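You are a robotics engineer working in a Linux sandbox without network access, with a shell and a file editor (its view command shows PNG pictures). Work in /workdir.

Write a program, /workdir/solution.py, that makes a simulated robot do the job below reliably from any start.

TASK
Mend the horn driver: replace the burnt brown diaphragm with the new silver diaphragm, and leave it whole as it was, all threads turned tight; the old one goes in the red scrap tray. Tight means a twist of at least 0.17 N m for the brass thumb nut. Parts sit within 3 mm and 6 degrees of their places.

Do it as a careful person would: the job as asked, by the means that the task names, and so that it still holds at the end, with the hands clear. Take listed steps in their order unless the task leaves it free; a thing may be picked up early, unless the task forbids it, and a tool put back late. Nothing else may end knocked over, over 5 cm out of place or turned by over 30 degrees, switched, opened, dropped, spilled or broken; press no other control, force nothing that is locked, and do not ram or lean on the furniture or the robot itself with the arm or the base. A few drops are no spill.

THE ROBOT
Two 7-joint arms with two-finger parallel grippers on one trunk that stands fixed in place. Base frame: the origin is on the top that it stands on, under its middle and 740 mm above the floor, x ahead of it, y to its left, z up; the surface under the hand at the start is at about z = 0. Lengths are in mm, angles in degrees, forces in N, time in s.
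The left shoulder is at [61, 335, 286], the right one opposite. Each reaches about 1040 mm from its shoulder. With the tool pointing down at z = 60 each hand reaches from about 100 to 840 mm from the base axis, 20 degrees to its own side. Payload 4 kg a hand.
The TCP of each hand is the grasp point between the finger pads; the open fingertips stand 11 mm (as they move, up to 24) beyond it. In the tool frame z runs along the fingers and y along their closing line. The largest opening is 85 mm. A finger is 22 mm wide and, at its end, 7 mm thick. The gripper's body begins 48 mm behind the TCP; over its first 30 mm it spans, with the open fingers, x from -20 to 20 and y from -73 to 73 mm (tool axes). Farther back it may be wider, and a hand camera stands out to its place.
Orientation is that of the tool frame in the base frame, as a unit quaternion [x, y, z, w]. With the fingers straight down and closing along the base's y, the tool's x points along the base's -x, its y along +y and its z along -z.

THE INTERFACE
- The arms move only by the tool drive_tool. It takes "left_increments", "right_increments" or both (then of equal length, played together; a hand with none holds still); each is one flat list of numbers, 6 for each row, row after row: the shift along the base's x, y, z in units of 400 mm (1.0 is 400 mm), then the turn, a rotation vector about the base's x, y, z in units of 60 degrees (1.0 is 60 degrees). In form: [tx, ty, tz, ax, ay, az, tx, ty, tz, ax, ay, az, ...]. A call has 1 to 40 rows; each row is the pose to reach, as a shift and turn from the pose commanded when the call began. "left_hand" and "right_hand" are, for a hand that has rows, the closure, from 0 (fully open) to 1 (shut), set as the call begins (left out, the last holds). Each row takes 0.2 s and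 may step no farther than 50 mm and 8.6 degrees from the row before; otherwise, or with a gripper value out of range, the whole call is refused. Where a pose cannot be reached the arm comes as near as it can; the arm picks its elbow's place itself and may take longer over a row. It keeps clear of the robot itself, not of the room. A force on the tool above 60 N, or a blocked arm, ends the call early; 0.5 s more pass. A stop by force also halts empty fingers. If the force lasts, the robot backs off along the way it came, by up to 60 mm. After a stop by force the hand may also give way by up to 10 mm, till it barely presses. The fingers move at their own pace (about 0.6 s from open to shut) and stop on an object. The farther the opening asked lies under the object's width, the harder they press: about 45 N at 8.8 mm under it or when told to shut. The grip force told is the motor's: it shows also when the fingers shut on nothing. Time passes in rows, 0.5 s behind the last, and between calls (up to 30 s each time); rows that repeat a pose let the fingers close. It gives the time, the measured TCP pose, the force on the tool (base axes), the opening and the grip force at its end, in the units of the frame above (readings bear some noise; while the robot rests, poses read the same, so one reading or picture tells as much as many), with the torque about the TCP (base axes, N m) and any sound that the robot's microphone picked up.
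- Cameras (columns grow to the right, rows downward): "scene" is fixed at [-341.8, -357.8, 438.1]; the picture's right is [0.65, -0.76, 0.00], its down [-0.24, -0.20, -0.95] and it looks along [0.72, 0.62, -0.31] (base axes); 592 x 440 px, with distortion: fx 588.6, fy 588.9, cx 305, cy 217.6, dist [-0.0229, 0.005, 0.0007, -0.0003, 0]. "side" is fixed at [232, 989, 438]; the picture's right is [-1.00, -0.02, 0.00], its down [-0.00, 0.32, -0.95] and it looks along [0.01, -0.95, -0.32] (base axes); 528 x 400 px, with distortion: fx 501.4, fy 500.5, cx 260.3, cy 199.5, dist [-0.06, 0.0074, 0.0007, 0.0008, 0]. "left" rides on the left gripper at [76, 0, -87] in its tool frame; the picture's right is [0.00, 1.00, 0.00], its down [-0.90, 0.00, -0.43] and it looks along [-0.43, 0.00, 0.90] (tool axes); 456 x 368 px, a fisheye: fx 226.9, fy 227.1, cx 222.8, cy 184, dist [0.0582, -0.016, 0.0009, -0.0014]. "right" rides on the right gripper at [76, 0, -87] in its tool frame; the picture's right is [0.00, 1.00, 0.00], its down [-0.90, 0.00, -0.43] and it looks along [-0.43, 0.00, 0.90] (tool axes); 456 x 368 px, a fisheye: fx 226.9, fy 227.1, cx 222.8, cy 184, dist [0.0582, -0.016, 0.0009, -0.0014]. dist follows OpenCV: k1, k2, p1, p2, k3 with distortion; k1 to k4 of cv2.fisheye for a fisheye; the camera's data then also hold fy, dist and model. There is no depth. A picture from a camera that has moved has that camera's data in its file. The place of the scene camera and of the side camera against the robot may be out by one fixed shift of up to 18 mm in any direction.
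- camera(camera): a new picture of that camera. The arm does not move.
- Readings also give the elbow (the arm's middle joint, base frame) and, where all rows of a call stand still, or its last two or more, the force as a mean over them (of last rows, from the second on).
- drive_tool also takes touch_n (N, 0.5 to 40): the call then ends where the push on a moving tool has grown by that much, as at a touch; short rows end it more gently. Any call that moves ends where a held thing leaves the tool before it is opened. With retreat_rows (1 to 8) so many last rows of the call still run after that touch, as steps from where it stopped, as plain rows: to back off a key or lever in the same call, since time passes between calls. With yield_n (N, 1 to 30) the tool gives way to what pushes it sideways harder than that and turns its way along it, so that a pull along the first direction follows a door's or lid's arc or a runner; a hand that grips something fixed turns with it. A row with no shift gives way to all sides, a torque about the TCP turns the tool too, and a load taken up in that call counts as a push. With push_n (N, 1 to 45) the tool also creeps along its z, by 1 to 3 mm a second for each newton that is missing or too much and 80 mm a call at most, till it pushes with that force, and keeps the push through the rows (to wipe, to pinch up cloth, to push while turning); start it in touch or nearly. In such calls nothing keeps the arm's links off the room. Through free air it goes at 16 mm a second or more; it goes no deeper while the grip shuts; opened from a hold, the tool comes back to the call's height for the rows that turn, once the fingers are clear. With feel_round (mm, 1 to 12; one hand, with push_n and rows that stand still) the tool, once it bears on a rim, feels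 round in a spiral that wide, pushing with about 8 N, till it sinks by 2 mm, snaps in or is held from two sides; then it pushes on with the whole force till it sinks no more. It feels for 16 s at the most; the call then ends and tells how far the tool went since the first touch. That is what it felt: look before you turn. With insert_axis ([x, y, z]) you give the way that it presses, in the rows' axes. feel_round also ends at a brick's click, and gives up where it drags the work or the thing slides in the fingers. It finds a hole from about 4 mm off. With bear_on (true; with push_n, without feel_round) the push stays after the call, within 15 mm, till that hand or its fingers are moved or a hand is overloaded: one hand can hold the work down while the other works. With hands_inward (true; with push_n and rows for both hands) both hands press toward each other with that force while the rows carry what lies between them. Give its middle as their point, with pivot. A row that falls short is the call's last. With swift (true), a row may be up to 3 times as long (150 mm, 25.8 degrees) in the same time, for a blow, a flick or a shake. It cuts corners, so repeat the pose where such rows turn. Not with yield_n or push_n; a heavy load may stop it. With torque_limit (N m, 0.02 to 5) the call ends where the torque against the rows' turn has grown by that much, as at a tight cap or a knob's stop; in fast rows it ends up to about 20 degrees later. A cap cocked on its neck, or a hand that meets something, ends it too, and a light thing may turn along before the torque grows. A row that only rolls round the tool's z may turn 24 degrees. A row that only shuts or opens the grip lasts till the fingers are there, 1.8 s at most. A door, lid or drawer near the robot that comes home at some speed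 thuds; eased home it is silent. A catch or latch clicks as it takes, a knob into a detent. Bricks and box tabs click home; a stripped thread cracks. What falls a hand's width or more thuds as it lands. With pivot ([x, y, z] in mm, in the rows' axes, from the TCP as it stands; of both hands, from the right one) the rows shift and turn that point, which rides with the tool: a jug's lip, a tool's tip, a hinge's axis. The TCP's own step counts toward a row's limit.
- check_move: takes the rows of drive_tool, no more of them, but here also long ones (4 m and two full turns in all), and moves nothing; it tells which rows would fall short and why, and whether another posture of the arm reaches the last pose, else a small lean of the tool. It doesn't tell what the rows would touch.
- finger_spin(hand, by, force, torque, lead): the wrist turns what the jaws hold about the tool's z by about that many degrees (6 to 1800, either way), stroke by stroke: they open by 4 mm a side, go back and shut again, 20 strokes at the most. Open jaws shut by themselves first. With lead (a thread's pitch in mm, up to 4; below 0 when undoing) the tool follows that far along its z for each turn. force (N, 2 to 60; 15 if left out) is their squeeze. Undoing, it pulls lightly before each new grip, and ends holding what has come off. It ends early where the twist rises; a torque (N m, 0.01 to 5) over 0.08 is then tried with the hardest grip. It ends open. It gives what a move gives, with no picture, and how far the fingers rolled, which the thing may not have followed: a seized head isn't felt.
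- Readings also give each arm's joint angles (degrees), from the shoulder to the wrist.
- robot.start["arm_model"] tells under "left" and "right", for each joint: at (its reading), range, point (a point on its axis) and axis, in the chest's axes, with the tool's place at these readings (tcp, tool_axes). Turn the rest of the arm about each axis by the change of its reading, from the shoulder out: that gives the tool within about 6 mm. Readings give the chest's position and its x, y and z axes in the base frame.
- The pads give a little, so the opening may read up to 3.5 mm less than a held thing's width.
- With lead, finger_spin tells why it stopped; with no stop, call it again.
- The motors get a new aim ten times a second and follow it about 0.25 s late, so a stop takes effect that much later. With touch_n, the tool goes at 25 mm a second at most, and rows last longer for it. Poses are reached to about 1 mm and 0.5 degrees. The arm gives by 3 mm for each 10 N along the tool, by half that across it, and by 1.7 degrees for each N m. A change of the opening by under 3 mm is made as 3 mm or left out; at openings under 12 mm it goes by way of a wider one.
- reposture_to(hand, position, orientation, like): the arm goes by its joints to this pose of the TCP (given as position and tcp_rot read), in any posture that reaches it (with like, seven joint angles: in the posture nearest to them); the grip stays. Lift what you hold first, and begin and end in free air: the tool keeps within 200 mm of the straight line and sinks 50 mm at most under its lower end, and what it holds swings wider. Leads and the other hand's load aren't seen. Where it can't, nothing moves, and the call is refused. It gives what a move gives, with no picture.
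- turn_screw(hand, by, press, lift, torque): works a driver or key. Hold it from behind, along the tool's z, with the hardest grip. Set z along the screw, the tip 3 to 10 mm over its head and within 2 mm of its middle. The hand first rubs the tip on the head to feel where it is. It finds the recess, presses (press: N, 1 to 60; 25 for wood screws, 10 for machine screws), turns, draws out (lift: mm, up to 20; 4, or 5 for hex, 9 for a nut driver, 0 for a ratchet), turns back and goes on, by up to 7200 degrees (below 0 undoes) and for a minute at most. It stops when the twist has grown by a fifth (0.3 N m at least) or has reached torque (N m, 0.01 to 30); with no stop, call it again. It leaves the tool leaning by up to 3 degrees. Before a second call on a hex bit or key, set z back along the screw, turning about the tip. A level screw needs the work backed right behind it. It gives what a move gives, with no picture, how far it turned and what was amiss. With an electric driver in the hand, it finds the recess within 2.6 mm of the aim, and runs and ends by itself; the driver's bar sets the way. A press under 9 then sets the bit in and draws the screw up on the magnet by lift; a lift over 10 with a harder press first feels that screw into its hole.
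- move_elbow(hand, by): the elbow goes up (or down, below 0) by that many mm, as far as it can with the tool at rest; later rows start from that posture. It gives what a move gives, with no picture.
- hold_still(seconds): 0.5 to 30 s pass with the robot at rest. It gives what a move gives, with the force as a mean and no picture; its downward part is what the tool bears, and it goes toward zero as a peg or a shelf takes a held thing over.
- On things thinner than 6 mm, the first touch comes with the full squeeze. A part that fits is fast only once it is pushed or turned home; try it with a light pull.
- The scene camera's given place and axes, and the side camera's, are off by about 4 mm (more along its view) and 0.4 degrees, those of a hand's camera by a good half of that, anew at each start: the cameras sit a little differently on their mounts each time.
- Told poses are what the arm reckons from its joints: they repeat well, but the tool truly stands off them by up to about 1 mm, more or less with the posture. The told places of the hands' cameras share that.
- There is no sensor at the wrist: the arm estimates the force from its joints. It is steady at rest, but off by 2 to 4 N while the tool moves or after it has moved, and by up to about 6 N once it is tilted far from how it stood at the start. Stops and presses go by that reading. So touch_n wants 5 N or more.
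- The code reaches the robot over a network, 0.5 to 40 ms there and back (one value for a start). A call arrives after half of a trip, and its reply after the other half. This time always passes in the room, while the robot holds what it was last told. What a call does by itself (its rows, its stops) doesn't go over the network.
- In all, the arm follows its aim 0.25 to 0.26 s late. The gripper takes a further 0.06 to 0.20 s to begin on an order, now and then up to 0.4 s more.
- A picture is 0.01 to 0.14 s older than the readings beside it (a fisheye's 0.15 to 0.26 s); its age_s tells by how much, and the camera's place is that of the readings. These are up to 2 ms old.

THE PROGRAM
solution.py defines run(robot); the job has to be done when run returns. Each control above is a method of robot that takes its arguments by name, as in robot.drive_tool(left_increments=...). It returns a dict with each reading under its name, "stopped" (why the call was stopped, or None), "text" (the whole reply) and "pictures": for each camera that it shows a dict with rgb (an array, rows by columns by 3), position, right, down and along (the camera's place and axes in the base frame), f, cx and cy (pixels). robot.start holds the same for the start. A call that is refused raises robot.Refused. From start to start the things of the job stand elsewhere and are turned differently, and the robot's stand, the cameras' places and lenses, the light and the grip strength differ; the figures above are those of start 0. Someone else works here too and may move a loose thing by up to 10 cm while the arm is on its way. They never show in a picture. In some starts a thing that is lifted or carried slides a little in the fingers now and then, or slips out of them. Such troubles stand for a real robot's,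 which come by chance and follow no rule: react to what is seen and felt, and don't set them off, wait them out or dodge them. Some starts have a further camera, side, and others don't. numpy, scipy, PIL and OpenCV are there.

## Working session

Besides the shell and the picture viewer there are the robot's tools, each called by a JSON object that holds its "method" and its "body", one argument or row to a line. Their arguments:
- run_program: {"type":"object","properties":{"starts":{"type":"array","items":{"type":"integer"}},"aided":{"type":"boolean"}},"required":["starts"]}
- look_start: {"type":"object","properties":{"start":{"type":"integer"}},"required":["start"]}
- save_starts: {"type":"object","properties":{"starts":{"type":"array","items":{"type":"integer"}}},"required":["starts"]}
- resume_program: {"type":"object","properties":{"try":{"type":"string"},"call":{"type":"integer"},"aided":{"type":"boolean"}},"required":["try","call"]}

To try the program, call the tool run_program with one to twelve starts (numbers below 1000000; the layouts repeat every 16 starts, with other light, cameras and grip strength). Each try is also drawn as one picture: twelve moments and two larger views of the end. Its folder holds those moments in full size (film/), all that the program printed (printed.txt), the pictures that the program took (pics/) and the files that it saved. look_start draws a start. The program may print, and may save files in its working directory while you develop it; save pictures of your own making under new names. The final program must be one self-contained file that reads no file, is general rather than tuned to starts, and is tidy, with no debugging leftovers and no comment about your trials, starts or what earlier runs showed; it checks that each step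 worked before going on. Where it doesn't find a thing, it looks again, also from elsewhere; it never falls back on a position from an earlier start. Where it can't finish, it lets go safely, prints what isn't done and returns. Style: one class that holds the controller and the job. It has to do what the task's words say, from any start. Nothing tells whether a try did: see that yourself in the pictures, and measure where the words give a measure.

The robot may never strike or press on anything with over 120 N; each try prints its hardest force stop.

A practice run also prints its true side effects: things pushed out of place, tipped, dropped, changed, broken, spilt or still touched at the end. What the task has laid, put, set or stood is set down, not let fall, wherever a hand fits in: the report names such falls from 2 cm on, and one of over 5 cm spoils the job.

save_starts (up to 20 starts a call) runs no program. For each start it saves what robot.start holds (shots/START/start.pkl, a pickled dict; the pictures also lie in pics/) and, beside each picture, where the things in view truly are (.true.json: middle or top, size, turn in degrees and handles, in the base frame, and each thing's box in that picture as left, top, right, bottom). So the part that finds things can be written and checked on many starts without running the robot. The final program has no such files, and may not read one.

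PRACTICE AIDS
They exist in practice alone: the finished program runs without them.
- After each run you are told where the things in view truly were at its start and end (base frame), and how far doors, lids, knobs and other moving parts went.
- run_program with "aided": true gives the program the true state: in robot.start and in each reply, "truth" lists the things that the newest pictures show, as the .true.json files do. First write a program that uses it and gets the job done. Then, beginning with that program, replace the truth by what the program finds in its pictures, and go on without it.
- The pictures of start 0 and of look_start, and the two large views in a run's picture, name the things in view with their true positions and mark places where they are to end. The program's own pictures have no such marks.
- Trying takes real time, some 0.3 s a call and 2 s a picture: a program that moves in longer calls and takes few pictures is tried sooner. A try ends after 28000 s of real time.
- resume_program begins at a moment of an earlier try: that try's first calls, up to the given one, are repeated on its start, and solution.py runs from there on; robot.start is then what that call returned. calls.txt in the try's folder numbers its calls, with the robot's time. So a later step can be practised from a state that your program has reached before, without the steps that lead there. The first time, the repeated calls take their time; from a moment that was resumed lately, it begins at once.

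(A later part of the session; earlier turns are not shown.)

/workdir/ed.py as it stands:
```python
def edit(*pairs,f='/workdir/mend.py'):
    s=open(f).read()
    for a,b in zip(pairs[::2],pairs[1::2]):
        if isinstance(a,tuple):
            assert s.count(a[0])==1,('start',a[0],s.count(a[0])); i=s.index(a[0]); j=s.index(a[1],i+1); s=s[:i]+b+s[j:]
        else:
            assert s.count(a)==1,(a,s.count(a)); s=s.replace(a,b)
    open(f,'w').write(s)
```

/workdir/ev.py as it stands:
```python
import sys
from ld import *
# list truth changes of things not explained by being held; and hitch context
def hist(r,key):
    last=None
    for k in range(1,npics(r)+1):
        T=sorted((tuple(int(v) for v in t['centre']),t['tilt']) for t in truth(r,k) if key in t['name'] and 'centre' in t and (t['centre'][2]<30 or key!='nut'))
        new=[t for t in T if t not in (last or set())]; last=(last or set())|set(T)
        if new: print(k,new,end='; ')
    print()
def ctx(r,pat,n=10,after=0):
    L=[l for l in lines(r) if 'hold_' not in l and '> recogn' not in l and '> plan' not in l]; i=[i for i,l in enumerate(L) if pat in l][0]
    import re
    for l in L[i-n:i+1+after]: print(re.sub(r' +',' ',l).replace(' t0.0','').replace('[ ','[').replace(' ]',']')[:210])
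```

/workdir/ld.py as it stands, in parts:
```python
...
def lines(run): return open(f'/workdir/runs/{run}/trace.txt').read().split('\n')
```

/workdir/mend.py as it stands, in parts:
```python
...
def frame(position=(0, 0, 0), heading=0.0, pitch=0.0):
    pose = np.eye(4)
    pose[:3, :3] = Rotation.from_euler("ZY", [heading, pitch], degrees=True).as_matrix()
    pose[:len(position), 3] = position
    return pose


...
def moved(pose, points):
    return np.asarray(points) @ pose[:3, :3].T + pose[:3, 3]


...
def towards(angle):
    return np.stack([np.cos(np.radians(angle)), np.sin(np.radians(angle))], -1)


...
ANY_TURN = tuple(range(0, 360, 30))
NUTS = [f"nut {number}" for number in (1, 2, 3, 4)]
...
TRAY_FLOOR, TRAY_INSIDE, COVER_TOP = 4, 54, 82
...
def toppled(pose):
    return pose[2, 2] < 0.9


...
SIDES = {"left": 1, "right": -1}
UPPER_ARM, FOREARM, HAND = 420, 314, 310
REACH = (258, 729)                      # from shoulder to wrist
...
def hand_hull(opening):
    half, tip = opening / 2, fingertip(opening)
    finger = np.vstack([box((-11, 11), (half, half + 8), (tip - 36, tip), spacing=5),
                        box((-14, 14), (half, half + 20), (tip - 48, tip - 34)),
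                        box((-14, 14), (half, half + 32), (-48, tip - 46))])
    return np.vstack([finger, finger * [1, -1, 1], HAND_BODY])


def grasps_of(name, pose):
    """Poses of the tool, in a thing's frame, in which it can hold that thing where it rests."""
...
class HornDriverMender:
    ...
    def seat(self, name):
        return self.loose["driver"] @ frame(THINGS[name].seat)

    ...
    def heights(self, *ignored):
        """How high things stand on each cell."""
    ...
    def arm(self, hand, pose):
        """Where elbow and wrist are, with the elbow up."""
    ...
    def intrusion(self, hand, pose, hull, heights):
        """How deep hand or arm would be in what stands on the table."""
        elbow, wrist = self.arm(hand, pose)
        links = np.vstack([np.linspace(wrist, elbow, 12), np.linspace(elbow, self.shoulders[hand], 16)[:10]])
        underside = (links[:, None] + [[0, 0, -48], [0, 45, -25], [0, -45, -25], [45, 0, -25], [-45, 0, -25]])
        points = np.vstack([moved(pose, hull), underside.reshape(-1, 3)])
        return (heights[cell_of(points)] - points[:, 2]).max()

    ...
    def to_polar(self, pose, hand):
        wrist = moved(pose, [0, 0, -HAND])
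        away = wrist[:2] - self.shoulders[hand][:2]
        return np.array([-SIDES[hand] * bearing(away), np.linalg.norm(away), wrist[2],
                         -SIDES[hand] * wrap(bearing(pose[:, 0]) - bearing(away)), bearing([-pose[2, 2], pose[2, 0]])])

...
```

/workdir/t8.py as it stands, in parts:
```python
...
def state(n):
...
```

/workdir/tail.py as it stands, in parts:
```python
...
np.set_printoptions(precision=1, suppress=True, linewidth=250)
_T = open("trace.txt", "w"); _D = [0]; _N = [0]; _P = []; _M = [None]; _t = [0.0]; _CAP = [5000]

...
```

```bash
cd /workdir; cat t8.py; diff <(sed -n '/def strain/,/def arm/p' mend_012.py) <(sed -n '/def strain/,/def arm/p' mend.py); diff <(sed -n '/def heights/,/def spots/p' mend_012.py) <(sed -n '/def heights/,/def spots/p' mend.py); grep -n '"tray": kind\|^TRAY' mend_012.py; for s in 1 15 2 25 26 28 30; do grep -A3 '> scrap' runs/012_start$s/trace.txt | head -0; grep '< plan' runs/012_start$s/trace.txt | awk 'NR>=0' | grep -v 't0.0> goal' | head -4 | cut -c1-200; echo; done
```

```text
import pickle,glob,time,types,lay,os,sys
from mend import *
from t7 import load
np.set_printoptions(precision=0,suppress=True,linewidth=200)
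def state(n):
    m=HornDriverMender(types.SimpleNamespace(start=pickle.load(open(f'shots/{n}/start.pkl','rb'))))
    T=lay.layout(n); f=f'/tmp/bare{n}.npy'
    if not os.path.exists(f):
        d=f'runs/010_start{n+32}'
        if os.path.exists(d): np.save(f,load(d)[1])
        else: np.save(f,(CELLS[...,0]>-30)&(CELLS[...,0]<1250)&(CELLS[...,1]>-380)&(CELLS[...,1]<450))
    m.bare=np.load(f)
    m.open_air=ndimage.distance_transform_edt(table_top(m.bare)|(CELLS[..., 0] < 250) & (abs(CELLS[..., 1]) < 400))*CELL>70
    m.leaflet=frame(T['leaflet']['centre'][:2],T['leaflet']['yaw'])
    for nn,tn in(('driver','horn driver magnet'),('tray','red scrap tray'),('new diaphragm','new silver diaphragm')):
        m.note(nn,frame((T[tn].get('centre') or T[tn].get('top'))[:2],T[tn].get('yaw',0)))
    return m
def desc(m,name,r):
    a=m.to_polar(m.where(name)@r.grasp,r.hand);b=m.to_polar(r.goal@r.grasp,r.hand)
    return f"{name[:3]+name[-1]}:{r.hand[0]}{'' if r.direct else '*'} tw{a[3]:.0f}>{b[3]:.0f}"+(f" L{a[4]:.0f}" if abs(a[4])>1 else '')
if __name__=='__main__':
  for n in map(int,sys.argv[1:]) if sys.argv[1:] else range(16):
    m=state(n);out=[];t0=time.time()
    def go(name,goals,mount=False):
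        for _ in range(4):
            try: r=m.plan(name,goals())
            except RuntimeError as e: out.append('!!'+str(e));return
            out.append(desc(m,name,r)+('' if mount and r.direct else str(r.goal[:2,3]))); m.hand=r.hand
            m.mounted.discard(name); m.note(name,r.goal)
            if r.direct:
                if mount: m.loose.pop(name); m.mounted.add(name)
                return
    for name in NUTS+['cover','ring']: go(name,lambda:m.spots(name))
    go('old diaphragm',lambda:[frame((*m.loose["tray"][:2, 3], TRAY_FLOOR), turn) for turn in ANY_TURN])
    for name in ['new diaphragm','ring','cover']+NUTS: go(name,lambda:[m.seat(name)],True)
    print(n,round(time.time()-t0),'s',' | '.join(out),flush=True)
2a3,4
>         if pose[2, 2] > 0 or abs(pose[2, 1]) > 0.05:
>             return np.inf
4c6
<         if pose[2, 2] > 0 or abs(pose[2, 1]) > 0.05 or not -38 < lean < 62 or abs(twist) > 130 - 1.5 * abs(lean):
---
>         if not -38 < lean < 62 or abs(twist) > 130 - 1.5 * abs(lean):
8c10,14
<         bend = np.degrees(np.arccos(np.clip(pose[:3, 2] @ (wrist - elbow) / FOREARM, -1, 1)))
---
>         forearm = (wrist - elbow) / FOREARM
>         bend = np.degrees(np.arccos(np.clip(pose[:3, 2] @ forearm, -1, 1)))
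>         sideways = abs(towards(lean)[1] * towards(twist)[1])     # much of this flips a wrist that is nearly straight
>         if stretch.min() < REACH[0] or stretch.max() > REACH[1] or bend > 112:
>             return np.inf
10c16,17
<         if stretch.min() < REACH[0] or stretch.max() > REACH[1] or bend > 112 or self.intrusion(hand, pose, hull, heights) > 0:
---
>         bent_down = lean < 0 or pose[2, 2] < forearm[2]
>         if sideways > max(0.2, 0.68 * towards(bend)[1] * bent_down) or self.intrusion(hand, pose, hull, heights) > 0:
14,15c21,22
<         return ((twist / 110) ** 2 + abs(lean) / 20 + ((stretch[0] - 500) / 230) ** 4
<                 + 5 * (self.intrusion(hand, viewing, hull, heights) > 0) + 2 * hitches)
---
>         return ((twist / 110) ** 2 + abs(lean) / 20 + ((stretch[0] - 500) / 230) ** 4 + 2 * hitches
>                 + 5 * (self.intrusion(hand, viewing, hull, heights) > 0) + 20 * (not self.open_air[cell_of(wrist)]))
4,8c4,9
<         for name, pose in self.loose.items():
<             if name not in ignored:
<                 distance = distance_to(pose[:, 3])
<                 covered = (distance < THINGS[name].extent + 2) & (distance >= (TRAY_INSIDE if name == "tray" else 0))
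<                 heights[covered] = np.maximum(heights[covered], THINGS[name].height)
---
>         for name in {*self.loose, *self.mounted.intersection(NUTS)}.difference(ignored):
>             thing, centre = THINGS[name], middle(name, self.where(name))
>             margin, hollow = (8, TRAY_INSIDE) if name == "tray" else (6 if toppled(self.where(name)) else 2, 0)
>             distance = distance_to(centre)
>             covered = (distance < thing.extent + margin) & (distance >= hollow)
>             heights[covered] = np.maximum(heights[covered], centre[2] + thing.height / 2)
13,15c14,15
<         for shoulder in self.shoulders.values():
<             heights[distance_to(shoulder) < 80] = LEAFLET_HEIGHT
<         heights[(CELLS[..., 0] < 75) & (abs(CELLS[..., 1]) < 58)] = LEAFLET_HEIGHT
---
>         for place, radius, height in (*TRUNK, *[(shoulder, 80, shoulder[2] - 20) for shoulder in self.shoulders.values()]):
>             heights[distance_to(place) < radius] = height
145:    "tray": kind("red", 60, 92, 25),
154:TRAY_FLOOR, TRAY_INSIDE = 4, 54
  < plan {hand=left grasp=<7.2 6.0 24.2 h-140.0 t53.0> goal=<985.6 2.3 4.0 h120.0 t0.0> direct=True}
  < plan {hand=left grasp=<7.2 6.0 24.2 h-140.0 t53.0> goal=<985.6 2.3 4.0 h120.0 t0.0> direct=True}
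   < plan {hand=right grasp=<-4.1 -0.0 -4.4 h-180.0 t15.0> goal=<456.4 -57.4 20.0 h-120.0 t65.0> direct=False}
   < plan {hand=right grasp=<-13.0 0.0 12.9 h-121.1 t65.0> goal=<403.9 -169.9 20.0 h-120.0 t65.0> direct=False}

  < plan {hand=left grasp=<3.1 2.6 25.8 h-140.0 t20.0> goal=<833.9 15.5 4.0 h120.0 t0.0> direct=True}
   < plan {hand=left grasp=<-8.0 -0.0 35.5 h180.0 t15.0> goal=<472.5 32.5 0.0 h120.0 t0.0> direct=False}
   < plan {hand=left grasp=<-8.0 0.0 35.5 h180.0 t15.0> goal=<472.5 32.5 0.0 h120.0 t0.0> direct=False}
   < plan {hand=left grasp=<-8.0 0.0 35.5 h180.0 t15.0> goal=<472.5 32.5 0.0 h120.0 t0.0> direct=False}

  < plan {hand=left grasp=<-2.0 0.0 24.9 h-0.0 t10.0> goal=<726.8 -10.2 4.0 h-30.0 t0.0> direct=True}

  < plan {hand=left grasp=<-7.2 6.0 24.2 h-40.0 t53.0> goal=<982.9 21.7 4.0 h30.0 t0.0> direct=True}
   < plan {hand=left grasp=<-3.1 2.6 25.8 h-40.0 t20.0> goal=<512.5 -177.5 0.0 h0.0 t0.0> direct=False}
   < plan {hand=right grasp=<-1.6 -1.3 24.9 h40.0 t10.0> goal=<567.5 -152.5 0.0 h0.0 t0.0> direct=False}

  < plan {hand=left grasp=<-4.5 3.8 26.1 h-40.0 t30.0> goal=<901.9 67.0 4.0 h30.0 t0.0> direct=True}

  < plan {hand=right grasp=<-4.5 -3.8 26.1 h40.0 t30.0> goal=<918.6 -147.9 4.0 h-30.0 t0.0> direct=True}

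  < plan {hand=right grasp=<-7.6 0.0 25.7 h-0.0 t40.0> goal=<946.8 -58.7 4.0 h30.0 t0.0> direct=True}
  < plan {hand=right grasp=<-7.6 0.0 25.7 h-0.0 t40.0> goal=<946.8 -58.7 4.0 h30.0 t0.0> direct=True}
  < plan {hand=right grasp=<-7.6 0.0 25.7 h-0.0 t40.0> goal=<946.8 -58.7 4.0 h30.0 t0.0> direct=True}
  < plan {hand=right grasp=<-7.6 0.0 25.7 h-0.0 t40.0> goal=<946.8 -58.7 4.0 h30.0 t0.0> direct=True}
```

```bash
cd /workdir; cat > t24.py <<'E'
from t8 import *
import mend,collections
def why(m,hand,pose,name,heights):
    if pose[2, 2] > 0 or abs(pose[2, 1]) > 0.05: return 'up'
    twist, lean = m.to_polar(pose, hand)[3:]
    if not -38 < lean < 62 or abs(twist) > 130 - 1.5 * abs(lean): return 'twist'
    elbow, wrist = m.arm(hand, pose)
    stretch = np.linalg.norm(wrist - m.shoulders[hand] + [[0, 0, 0], [0, 0, 35]], axis=1)
    forearm = (wrist - elbow) / FOREARM
    bend = np.degrees(np.arccos(np.clip(pose[:3, 2] @ forearm, -1, 1)))
    sideways = abs(towards(lean)[1] * towards(twist)[1])
    if stretch.min() < REACH[0] or stretch.max() > REACH[1] or bend > 112: return 'reach'
    bent_down = lean < 0 or pose[2, 2] < forearm[2]
    return f'{hand} L{lean:.0f} tw{twist:.0f} bend{bend:.0f} down{int(bent_down)} side{sideways:.2f}/{max(0.2, 0.68 * towards(bend)[1] * bent_down):.2f} intr{m.intrusion(hand,pose,hand_hull(68),heights):.1f} st{stretch[1]:.0f}'
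for n in map(int,sys.argv[1:]):
    m=state(n); name='old diaphragm'
    for x in NUTS+['cover','ring']: m.mounted.discard(x)
    H=m.heights(name); G=grasps_of(name,m.seat(name)); R=set()
    for t in ANY_TURN:
        for g in G:
            for h in SIDES: R.add(why(m,h,frame((*m.loose["tray"][:2, 3], TRAY_FLOOR), t)@g,name,H))
    print(n,m.loose['tray'][:2,3],'tray:'); 
    import re
    L=[r for r in R if ' ' in r]; L.sort(key=lambda r:(r.split()[1],abs(int(r.split()[2][2:]))))
    seen=set()
    for r in L:
        k=tuple(r.split()[:2])
        if k not in seen: seen.add(k); print('   ',r)
    H=m.heights(name,'driver')
    print('  seat:',{why(m,h,m.seat(name)@g,name,H) for g in G[:6:3] for h in SIDES})
E
timeout 300 python t24.py 1 2 8 9 14 15
```

```text
1 [979.   3.] tray:
    right L53 tw0 bend20 down1 side0.00/0.24 intr2.6 st721
    left L53 tw1 bend19 down1 side0.01/0.22 intr2.6 st719
    right L58 tw0 bend8 down1 side0.00/0.20 intr5.4 st707
    left L58 tw1 bend7 down1 side0.01/0.20 intr5.4 st705
  seat: {'left L-0 tw74 bend74 down1 side0.00/0.65 intr-50.5 st695', 'right L-0 tw43 bend54 down1 side0.00/0.55 intr-50.5 st584', 'left L-0 tw-106 bend74 down1 side0.00/0.65 intr-50.5 st695', 'twist'}
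2 [725. -15.] tray:
    right L-15 tw98 bend79 down1 side0.26/0.67 intr-10.4 st723
    left L-15 tw106 bend78 down1 side0.25/0.66 intr-10.4 st725
    left L10 tw3 bend62 down1 side0.01/0.60 intr-10.5 st698
    right L10 tw5 bend59 down1 side0.02/0.58 intr-10.5 st685
    left L20 tw3 bend39 down1 side0.02/0.43 intr-10.4 st643
    right L20 tw5 bend37 down1 side0.03/0.40 intr-10.4 st630
    left L30 tw3 bend18 down1 side0.03/0.21 intr-8.1 st590
    right L30 tw6 bend16 down1 side0.05/0.20 intr-8.1 st578
    left L40 tw4 bend3 down0 side0.04/0.20 intr-3.9 st543
    right L40 tw6 bend6 down0 side0.07/0.20 intr-0.6 st530
    left L47 tw4 bend17 down0 side0.05/0.20 intr-0.6 st514
    right L47 tw7 bend19 down0 side0.09/0.20 intr21.0 st502
    left L53 tw4 bend28 down0 side0.05/0.20 intr2.6 st494
    right L53 tw7 bend31 down0 side0.10/0.20 intr40.4 st481
    left L58 tw4 bend38 down0 side0.06/0.20 intr5.4 st480
    right L58 tw7 bend40 down0 side0.11/0.20 intr57.0 st468
  seat: {'twist', 'left L-0 tw-29 bend56 down1 side0.00/0.56 intr-50.5 st596', 'right L-0 tw-45 bend46 down1 side0.00/0.49 intr-50.5 st528'}
8 [853. -70.] tray:
    right L20 tw2 bend63 down1 side0.01/0.60 intr-10.4 st728
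    right L30 tw2 bend34 down1 side0.02/0.38 intr-8.1 st675
    right L40 tw2 bend12 down1 side0.03/0.20 intr-3.9 st628
    left L40 tw4 bend23 down1 side0.05/0.27 intr-3.9 st682
    right L47 tw3 bend3 down0 side0.03/0.20 intr-0.6 st599
    left L47 tw4 bend8 down1 side0.06/0.20 intr-0.6 st653
    right L53 tw3 bend15 down0 side0.04/0.20 intr2.6 st579
    left L53 tw5 bend6 down0 side0.06/0.20 intr2.6 st633
    right L58 tw3 bend24 down0 side0.04/0.20 intr5.4 st565
    left L58 tw5 bend15 down0 side0.07/0.20 intr5.4 st619
  seat: {'right L-0 tw118 bend54 down1 side0.00/0.55 intr-50.5 st585', 'left L-0 tw-4 bend65 down1 side0.00/0.61 intr-50.5 st650', 'twist', 'right L-0 tw-62 bend54 down1 side0.00/0.55 intr-50.5 st585'}
9 [978.  24.] tray:
    left L53 tw2 bend16 down1 side0.03/0.20 intr2.6 st712
    left L58 tw2 bend5 down1 side0.03/0.20 intr5.4 st698
    right L58 tw-2 bend10 down1 side0.02/0.20 intr5.4 st714
  seat: {'right L-0 tw10 bend62 down1 side0.00/0.60 intr-50.5 st637', 'left L-0 tw-73 bend65 down1 side0.00/0.62 intr-50.5 st654', 'twist', 'left L-0 tw107 bend65 down1 side0.00/0.62 intr-50.5 st654'}
14 [943. -61.] tray:
    right L40 tw4 bend34 down1 side0.04/0.38 intr-3.9 st717
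    right L47 tw4 bend16 down1 side0.05/0.20 intr-0.6 st688
    right L53 tw4 bend4 down1 side0.06/0.20 intr2.6 st667
    left L53 tw-5 bend16 down1 side0.07/0.20 intr2.6 st710
    right L58 tw4 bend8 down0 side0.06/0.20 intr5.4 st653
    left L58 tw-5 bend6 down1 side0.08/0.20 intr5.4 st696
  seat: {'left L-0 tw-38 bend64 down1 side0.00/0.61 intr-50.5 st645', 'twist', 'right L-0 tw-22 bend74 down1 side0.00/0.65 intr-50.5 st694'}
15 [827.   9.] tray:
    left L20 tw-3 bend61 down1 side0.02/0.60 intr-10.4 st725
    left L30 tw-3 bend33 down1 side0.03/0.37 intr-8.1 st673
    right L30 tw-5 bend35 down1 side0.04/0.39 intr-8.1 st680
    left L40 tw-4 bend11 down1 side0.04/0.20 intr-0.6 st625
    right L40 tw-5 bend13 down1 side0.06/0.20 intr-0.6 st633
    left L47 tw-4 bend4 down0 side0.05/0.20 intr21.0 st597
    right L47 tw-5 bend4 down0 side0.07/0.20 intr21.0 st604
    left L53 tw-4 bend15 down0 side0.05/0.20 intr40.4 st576
    right L53 tw-6 bend14 down0 side0.08/0.20 intr40.4 st584
    left L58 tw-4 bend25 down0 side0.06/0.20 intr57.0 st562
    right L58 tw-6 bend23 down0 side0.08/0.20 intr57.0 st570
  seat: {'right L-0 tw29 bend69 down1 side0.00/0.63 intr-50.5 st671', 'left L-0 tw-88 bend74 down1 side0.00/0.65 intr-50.5 st693', 'left L-0 tw92 bend74 down1 side0.00/0.65 intr-50.5 st693', 'twist'}
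```

```bash
cd /workdir; cat > e.py <<'E'
from ed import edit
edit('''        possible = np.isfinite(taking).any((0, 1))
        if not possible.any():
            raise RuntimeError(f"no hand gets at the {name}")
        grasps, taking = np.array(grasps)[possible], taking[..., possible] + [[0.7 * (hand != self.hand)] for hand in SIDES]
''','''        taking += [[0.7 * (hand != self.hand)] for hand in SIDES]
        possible = np.isfinite(taking).any((0, 1))
        if not possible.any():
            raise RuntimeError(f"no hand gets at the {name}")
''','''        if toppled(start):
            places, onward''','''        if toppled(start):
            grasps, taking = np.array(grasps)[possible], taking[..., possible]
            places, onward''',
'(8, TRAY_INSIDE) if name','(8, TRAY_RIM) if name',
'TRAY_FLOOR, TRAY_INSIDE, COVER_TOP = 4, 54, 82','TRAY_FLOOR, TRAY_INSIDE, TRAY_RIM, COVER_TOP = 4, 54, 63, 82')
E
python e.py; (timeout 550 python t8.py 0 1 2 3 4 5 6 7 > /tmp/a.txt &) ; timeout 550 python t8.py 8 9 10 11 12 13 14 15 > /tmp/b.txt; sleep 15; cat /tmp/a.txt /tmp/b.txt | sed -E 's/nut[1-4]:[lr] tw[-0-9>]+(\[[^]]*\])? ?\|? ?//g'
```

```text
0 21 s covr:r tw-9>5[ 342. -200.] | ring:r tw-9>-0[ 188. -108.] | oldm:r tw-9>15[379.  -9.] | newm:r* tw-21>76[345. 252.] | newm:r tw-64>-9 | ring:r tw-0>-9 | covr:r tw5>-9 | 
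1 22 s covr:r tw43>-12[358. -60.] | ring:r tw43>-7[ 422. -282.] | !!no hand can take the old diaphragm where it belongs | newm:r tw-63>43 | ring:r tw-7>43 | covr:r tw-12>43 | 
2 27 s covr:r tw45>-2[ 490. -312.] | ring:r tw45>11[ 602. -148.] | oldm:r* tw-45>-5[ 625. -282.] | oldm:r tw-5>5 L10[725. -15.] | newm:r tw129>-45 | ring:r tw11>45 | covr:r tw-2>45 | 
3 21 s covr:r tw-5>11[ 580. -152.] | ring:r tw-5>14[170. 108.] | oldm:r tw-5>-13[ 302. -108.] | newm:l tw-30>-94 | ring:r tw14>-5 | covr:r tw11>-5 | 
4 21 s covr:r tw0>11[ 540. -165.] | ring:r tw0>-6[170. -80.] | oldm:r tw0>-2[ 347. -150.] | newm:r* tw63>73[330. 312.] | newm:r tw-67>0 | ring:r tw-6>0 | covr:r tw11>0 | 
5 22 s covr:r tw-14>5[608. -78.] | ring:r tw-14>-19[395.  58.] | oldm:r tw-14>3[217. -89.] | newm:r tw60>-14 | ring:r tw-19>-14 | covr:r tw5>-14 | 
6 23 s covr:r tw-21>9[462. 175.] | ring:r tw-21>-34[198. -48.] | oldm:l tw-6>27[  39. -148.] | newm:l* tw6>-28[382. 288.] | newm:r tw-2>69 | ring:r tw-34>-21 | covr:r tw9>-21 | 
7 22 s covr:r tw6>11[ 565. -158.] | ring:r tw6>20[195.  32.] | oldm:r tw6>-13[ 277. -125.] | newm:r* tw69>-39 L20[245. 245.] | newm:r tw108>6 | ring:r tw20>6 | covr:r tw11>6 | 
8 24 s covr:r tw28>-3[ 635. -302.] | ring:r tw28>1[ 485. -338.] | oldm:r* tw-62>18[ 715. -190.] | oldm:r tw-26>2 L20[853. -70.] | newm:l tw83>-4 | ring:r tw1>28 | covr:r tw-3>28 | 
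9 29 s covr:r tw10>9[392.  82.] | ring:r tw10>-9[ 535. -258.] | oldm:r* tw10>66[ 435. -165.] | oldm:l tw-5>2 L53[978.  24.] | newm:r* tw-27>30 L10[ 658. -192.] | newm:r tw-13>10 | ring:r tw-9>10 | covr:r tw9>10 | 
10 27 s covr:r tw-41>11[352.   5.] | ring:r tw-41>14[480. 102.] | oldm:r* tw-41>-17[ 438. -212.] | oldm:l tw-20>-9 L30[893.  67.] | newm:l tw113>-26 | ring:l tw2>64 | covr:l tw-18>64 | 
11 25 s covr:r tw16>-1[300.  95.] | ring:r tw16>-5[ 548. -285.] | oldm:r* tw-74>8[425. 132.] | oldm:r tw11>14 L30[864. -58.] | newm:r tw-1>-74 | ring:r tw-5>16 | covr:r tw-1>16 | 
12 24 s covr:r tw-42>-15[385.  -8.] | ring:r tw-42>-13[ 680. -182.] | oldm:r* tw-42>-3[ 755. -298.] | oldm:r tw-3>-15 L30[ 910. -149.] | newm:r tw57>-42 | ring:r tw-13>-42 | covr:r tw-15>-42 | 
13 25 s covr:r tw8>-10[398. -48.] | ring:r tw8>-12[198.  92.] | oldm:l tw-77>15[711. 154.] | newm:r tw-27>8 | ring:r tw-12>8 | covr:r tw-10>8 | 
14 27 s covr:l tw-38>4[342. -92.] | ring:l tw-38>-10[530. -62.] | oldm:r* tw-22>-9[ 698. -228.] | oldm:r tw-13>17 L40[943. -61.] | newm:r* tw-25>65[ 542. -200.] | newm:r tw-75>-22 | ring:r tw-60>-22 | covr:l tw4>-38 | 
15 23 s covr:r tw29>-8[ 518. -265.] | ring:r tw29>-13[350. -60.] | oldm:r* tw29>-12[552. 108.] | oldm:r tw-15>8 L30[827.   9.] | newm:r tw46>29 | ring:r tw-13>29 | covr:r tw-8>29 | 
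```

```bash
cd /workdir; timeout 300 python t24.py 1 9; python - <<'E'
from t8 import *
m=state(1); name='old diaphragm'
G=grasps_of(name,m.seat(name))
for g in G:
    lean=np.degrees(np.arccos(-g[2,2]))
    if lean>45 and abs(g[1,1])>0.99 and g[0,0]>0:
        P=moved(frame((0,0,4))@g,hand_hull(68)); r=np.hypot(P[:,0],P[:,1])
        print(round(lean),[ (k,round(P[r>k,2].min(),1)) for k in (50,54,58,63,68,75,85,100)], 'x<',[ (k,round(P[abs(P[:,0])>k,2].min(),1)) for k in (50,58,68)],'y',[ (k,round(P[abs(P[:,1])>k,2].min(),1)) for k in (50,58,68)])
E
python - <<'E'
from ev import *
for r in ('012_start1','012_start25'):
    L=lines(r); i=[i for i,l in enumerate(L) if 'set_down (<98' in l][0]
    for l in L[i:i+14]: print(l[:200])
E
```

```text
1 [979.   3.] tray:
    right L53 tw0 bend20 down1 side0.00/0.24 intr-1.6 st721
    left L53 tw1 bend19 down1 side0.01/0.22 intr2.6 st719
    right L58 tw0 bend8 down1 side0.00/0.20 intr1.7 st707
    left L58 tw1 bend7 down1 side0.01/0.20 intr5.4 st705
  seat: {'twist', 'left L-0 tw74 bend74 down1 side0.00/0.65 intr-50.5 st695', 'right L-0 tw43 bend54 down1 side0.00/0.55 intr-50.5 st584', 'left L-0 tw-106 bend74 down1 side0.00/0.65 intr-50.5 st695'}
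9 [978.  24.] tray:
    left L53 tw2 bend16 down1 side0.03/0.20 intr-1.6 st712
    right L58 tw-2 bend10 down1 side0.02/0.20 intr5.4 st714
    left L58 tw2 bend5 down1 side0.03/0.20 intr1.7 st698
  seat: {'twist', 'right L-0 tw10 bend62 down1 side0.00/0.60 intr-50.5 st637', 'left L-0 tw107 bend65 down1 side0.00/0.62 intr-50.5 st654', 'left L-0 tw-73 bend65 down1 side0.00/0.62 intr-50.5 st654'}
47 [(50, np.float64(30.6)), (54, np.float64(30.6)), (58, np.float64(30.6)), (63, np.float64(35.3)), (68, np.float64(38.8)), (75, np.float64(38.8)), (85, np.float64(47.1)), (100, np.float64(57.8))] x< [(50, np.float64(47.1)), (58, np.float64(50.0)), (68, np.float64(50.0))] y [(50, np.float64(30.6)), (58, np.float64(38.8)), (68, np.float64(47.1))]
53 [(50, np.float64(27.4)), (54, np.float64(27.4)), (58, np.float64(27.4)), (63, np.float64(31.6)), (68, np.float64(34.6)), (75, np.float64(34.6)), (85, np.float64(39.8)), (100, np.float64(50.5))] x< [(50, np.float64(39.8)), (58, np.float64(39.8)), (68, np.float64(39.8))] y [(50, np.float64(27.4)), (58, np.float64(34.6)), (68, np.float64(41.1))]
58 [(50, np.float64(24.6)), (54, np.float64(24.6)), (58, np.float64(24.6)), (63, np.float64(28.3)), (68, np.float64(30.9)), (75, np.float64(30.9)), (85, np.float64(31.0)), (100, np.float64(31.0))] x< [(50, np.float64(31.0)), (58, np.float64(31.0)), (68, np.float64(31.0))] y [(50, np.float64(24.6)), (58, np.float64(30.9)), (68, np.float64(35.8))]Traceback (most recent call last):
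  File "<stdin>", line 3, in <module>
IndexError: list index out of range
```

```bash
cd /workdir; sed -i 's/= 4, 54, 63, 82/= 4, 54, 66, 82/' mend.py; (timeout 550 python t8.py 1 9 > /tmp/a.txt &) ; cat t15.py; timeout 500 python t15.py 2>&1 | tail -30; sleep 5; cat /tmp/a.txt | sed -E 's/nut[1-4]:[lr] tw[-0-9>]+(\[[^]]*\])? ?\|? ?//g'
```

```text
from ld import *
import time
for r,name,a,b in(('012_start4','nut 1',154,155),('012_start15',None,145,146),('012_start30',None,154,155)):
    m=mender(r,b); L=lines(r); i=[i for i,l in enumerate(L) if l.endswith(f'PIC {a}')][0]; name=[l for l in L[:i] if '> sight (nut' in l][-1].split('(')[1][:5]
    pa,pb=pic(r,a),pic(r,b); m.blank_leaflet(pa); m.blank_leaflet(pb); P=m.recognise(pa,name); m.blank_nuts(pb,name)
    m.note(name,find_attitude(pa,pb,frame(P[:3,3],bearing(m.easy_tool(P)[:,0]))))
    print(r,name,middle(name,m.loose[name]))
    for _ in range(4):
        if not toppled(m.loose[name]): break
        t=time.time();R=m.plan(name,[m.seat(name)]); print('  ',R.hand,round(R.cost,1),m.to_polar(m.loose[name]@R.grasp,R.hand).round(),m.to_polar(R.goal@R.grasp,R.hand).round(),f(R.goal),np.degrees(np.arccos(R.goal[2,2])).round(),round(time.time()-t),'s')
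        m.note(name,R.goal if abs(R.goal[2,2]+.42)>.05 else tipped(ground_under(R.goal),90)); m.hand=R.hand
r='012_start30'
for k in (83,85,99):
    m=mender(r,k); t=time.time(); print(k,f(m.recognise(pic(r,k),'old diaphragm')),[(t['centre'],t['yaw']) for t in truth(r,k) if 'burnt' in t['name']],round(time.time()-t,2))
012_start4 nut 1 [374.89  61.54  10.9 ]
   right 19.9 [ 52. 500. 336. 104.  -0.] [ 61. 321. 336. -61.  -0.] <217.0 -61.5 10.9 h120.0> 90.0 8 s
   right 8.0 [ 81. 431. 297.  39. -30.] [ 73. 601. 230. -13.  50.] <358.4 462.1 1.0 h60.0> 10.0 15 s
012_start15 nut 2 [ 573.35 -195.43   10.13]
   right 9.7 [ 14. 528. 336.  83.  -0.] [ 35. 547. 336.  25.  -0.] <525.7 -5.9 6.5 h-150.0> 73.0 10 s
   right 6.5 [ 38. 341. 265.  -8.  40.] [ 49. 610. 293.  41. -33.] <460.0 -50.0 0.0 h-90.0> 0.0 13 s
012_start30 nut 2 [545.91  45.76  11.5 ]
   left 15.9 [ 30. 563. 336. -30.  -0.] [ 35. 458. 336.  -5.  -0.] <435.0 67.5 24.0 h120.0> 180.0 9 s
   left 14.2 [ 39. 535. 328.  21. -15.] [ 45. 372. 225. -15.  50.] <532.6 -51.4 20.0 h150.0> 115.0 13 s
   right 8.0 [ 17. 656. 297. -47. -30.] [ 18. 411. 182.  12.  60.] <700.0 -62.5 0.0 h30.0> 0.0 13 s
83 <615.1 -76.8 0.0 h29.8> [([615.0, -78.0, 8.0], 30.0)] 0.4
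85 <614.9 -76.5 0.0 h29.7> [([615.0, -78.0, 8.0], 30.0)] 0.41
99 <947.4 -54.5 4.0 h-29.8> [([948.0, -55.0, 12.0], 30.0)] 0.35
1 24 s covr:r tw43>-12[358. -60.] | ring:r tw43>-7[ 422. -282.] | oldm:r* tw43>88[645.  35.] | oldm:l tw-11>1 L53[979.   3.] | newm:r tw-63>43 | ring:r tw-7>43 | covr:r tw-12>43 | 
9 28 s covr:r tw10>9[392.  82.] | ring:r tw10>-9[ 535. -258.] | oldm:r* tw10>66[ 435. -165.] | oldm:l tw-5>2 L53[978.  24.] | newm:r* tw-27>30 L10[ 658. -192.] | newm:r tw-13>10 | ring:r tw-9>10 | covr:r tw9>10 | 
```

```bash
cd /workdir; sed -i 's/_CAP = \[5000\]/_CAP = [5600]/' tail.py; cat mend.py tail.py > solution.py; cp mend.py mend_014.py; python -c "import ast;ast.parse(open('solution.py').read())"
```

```text
(no output)
```

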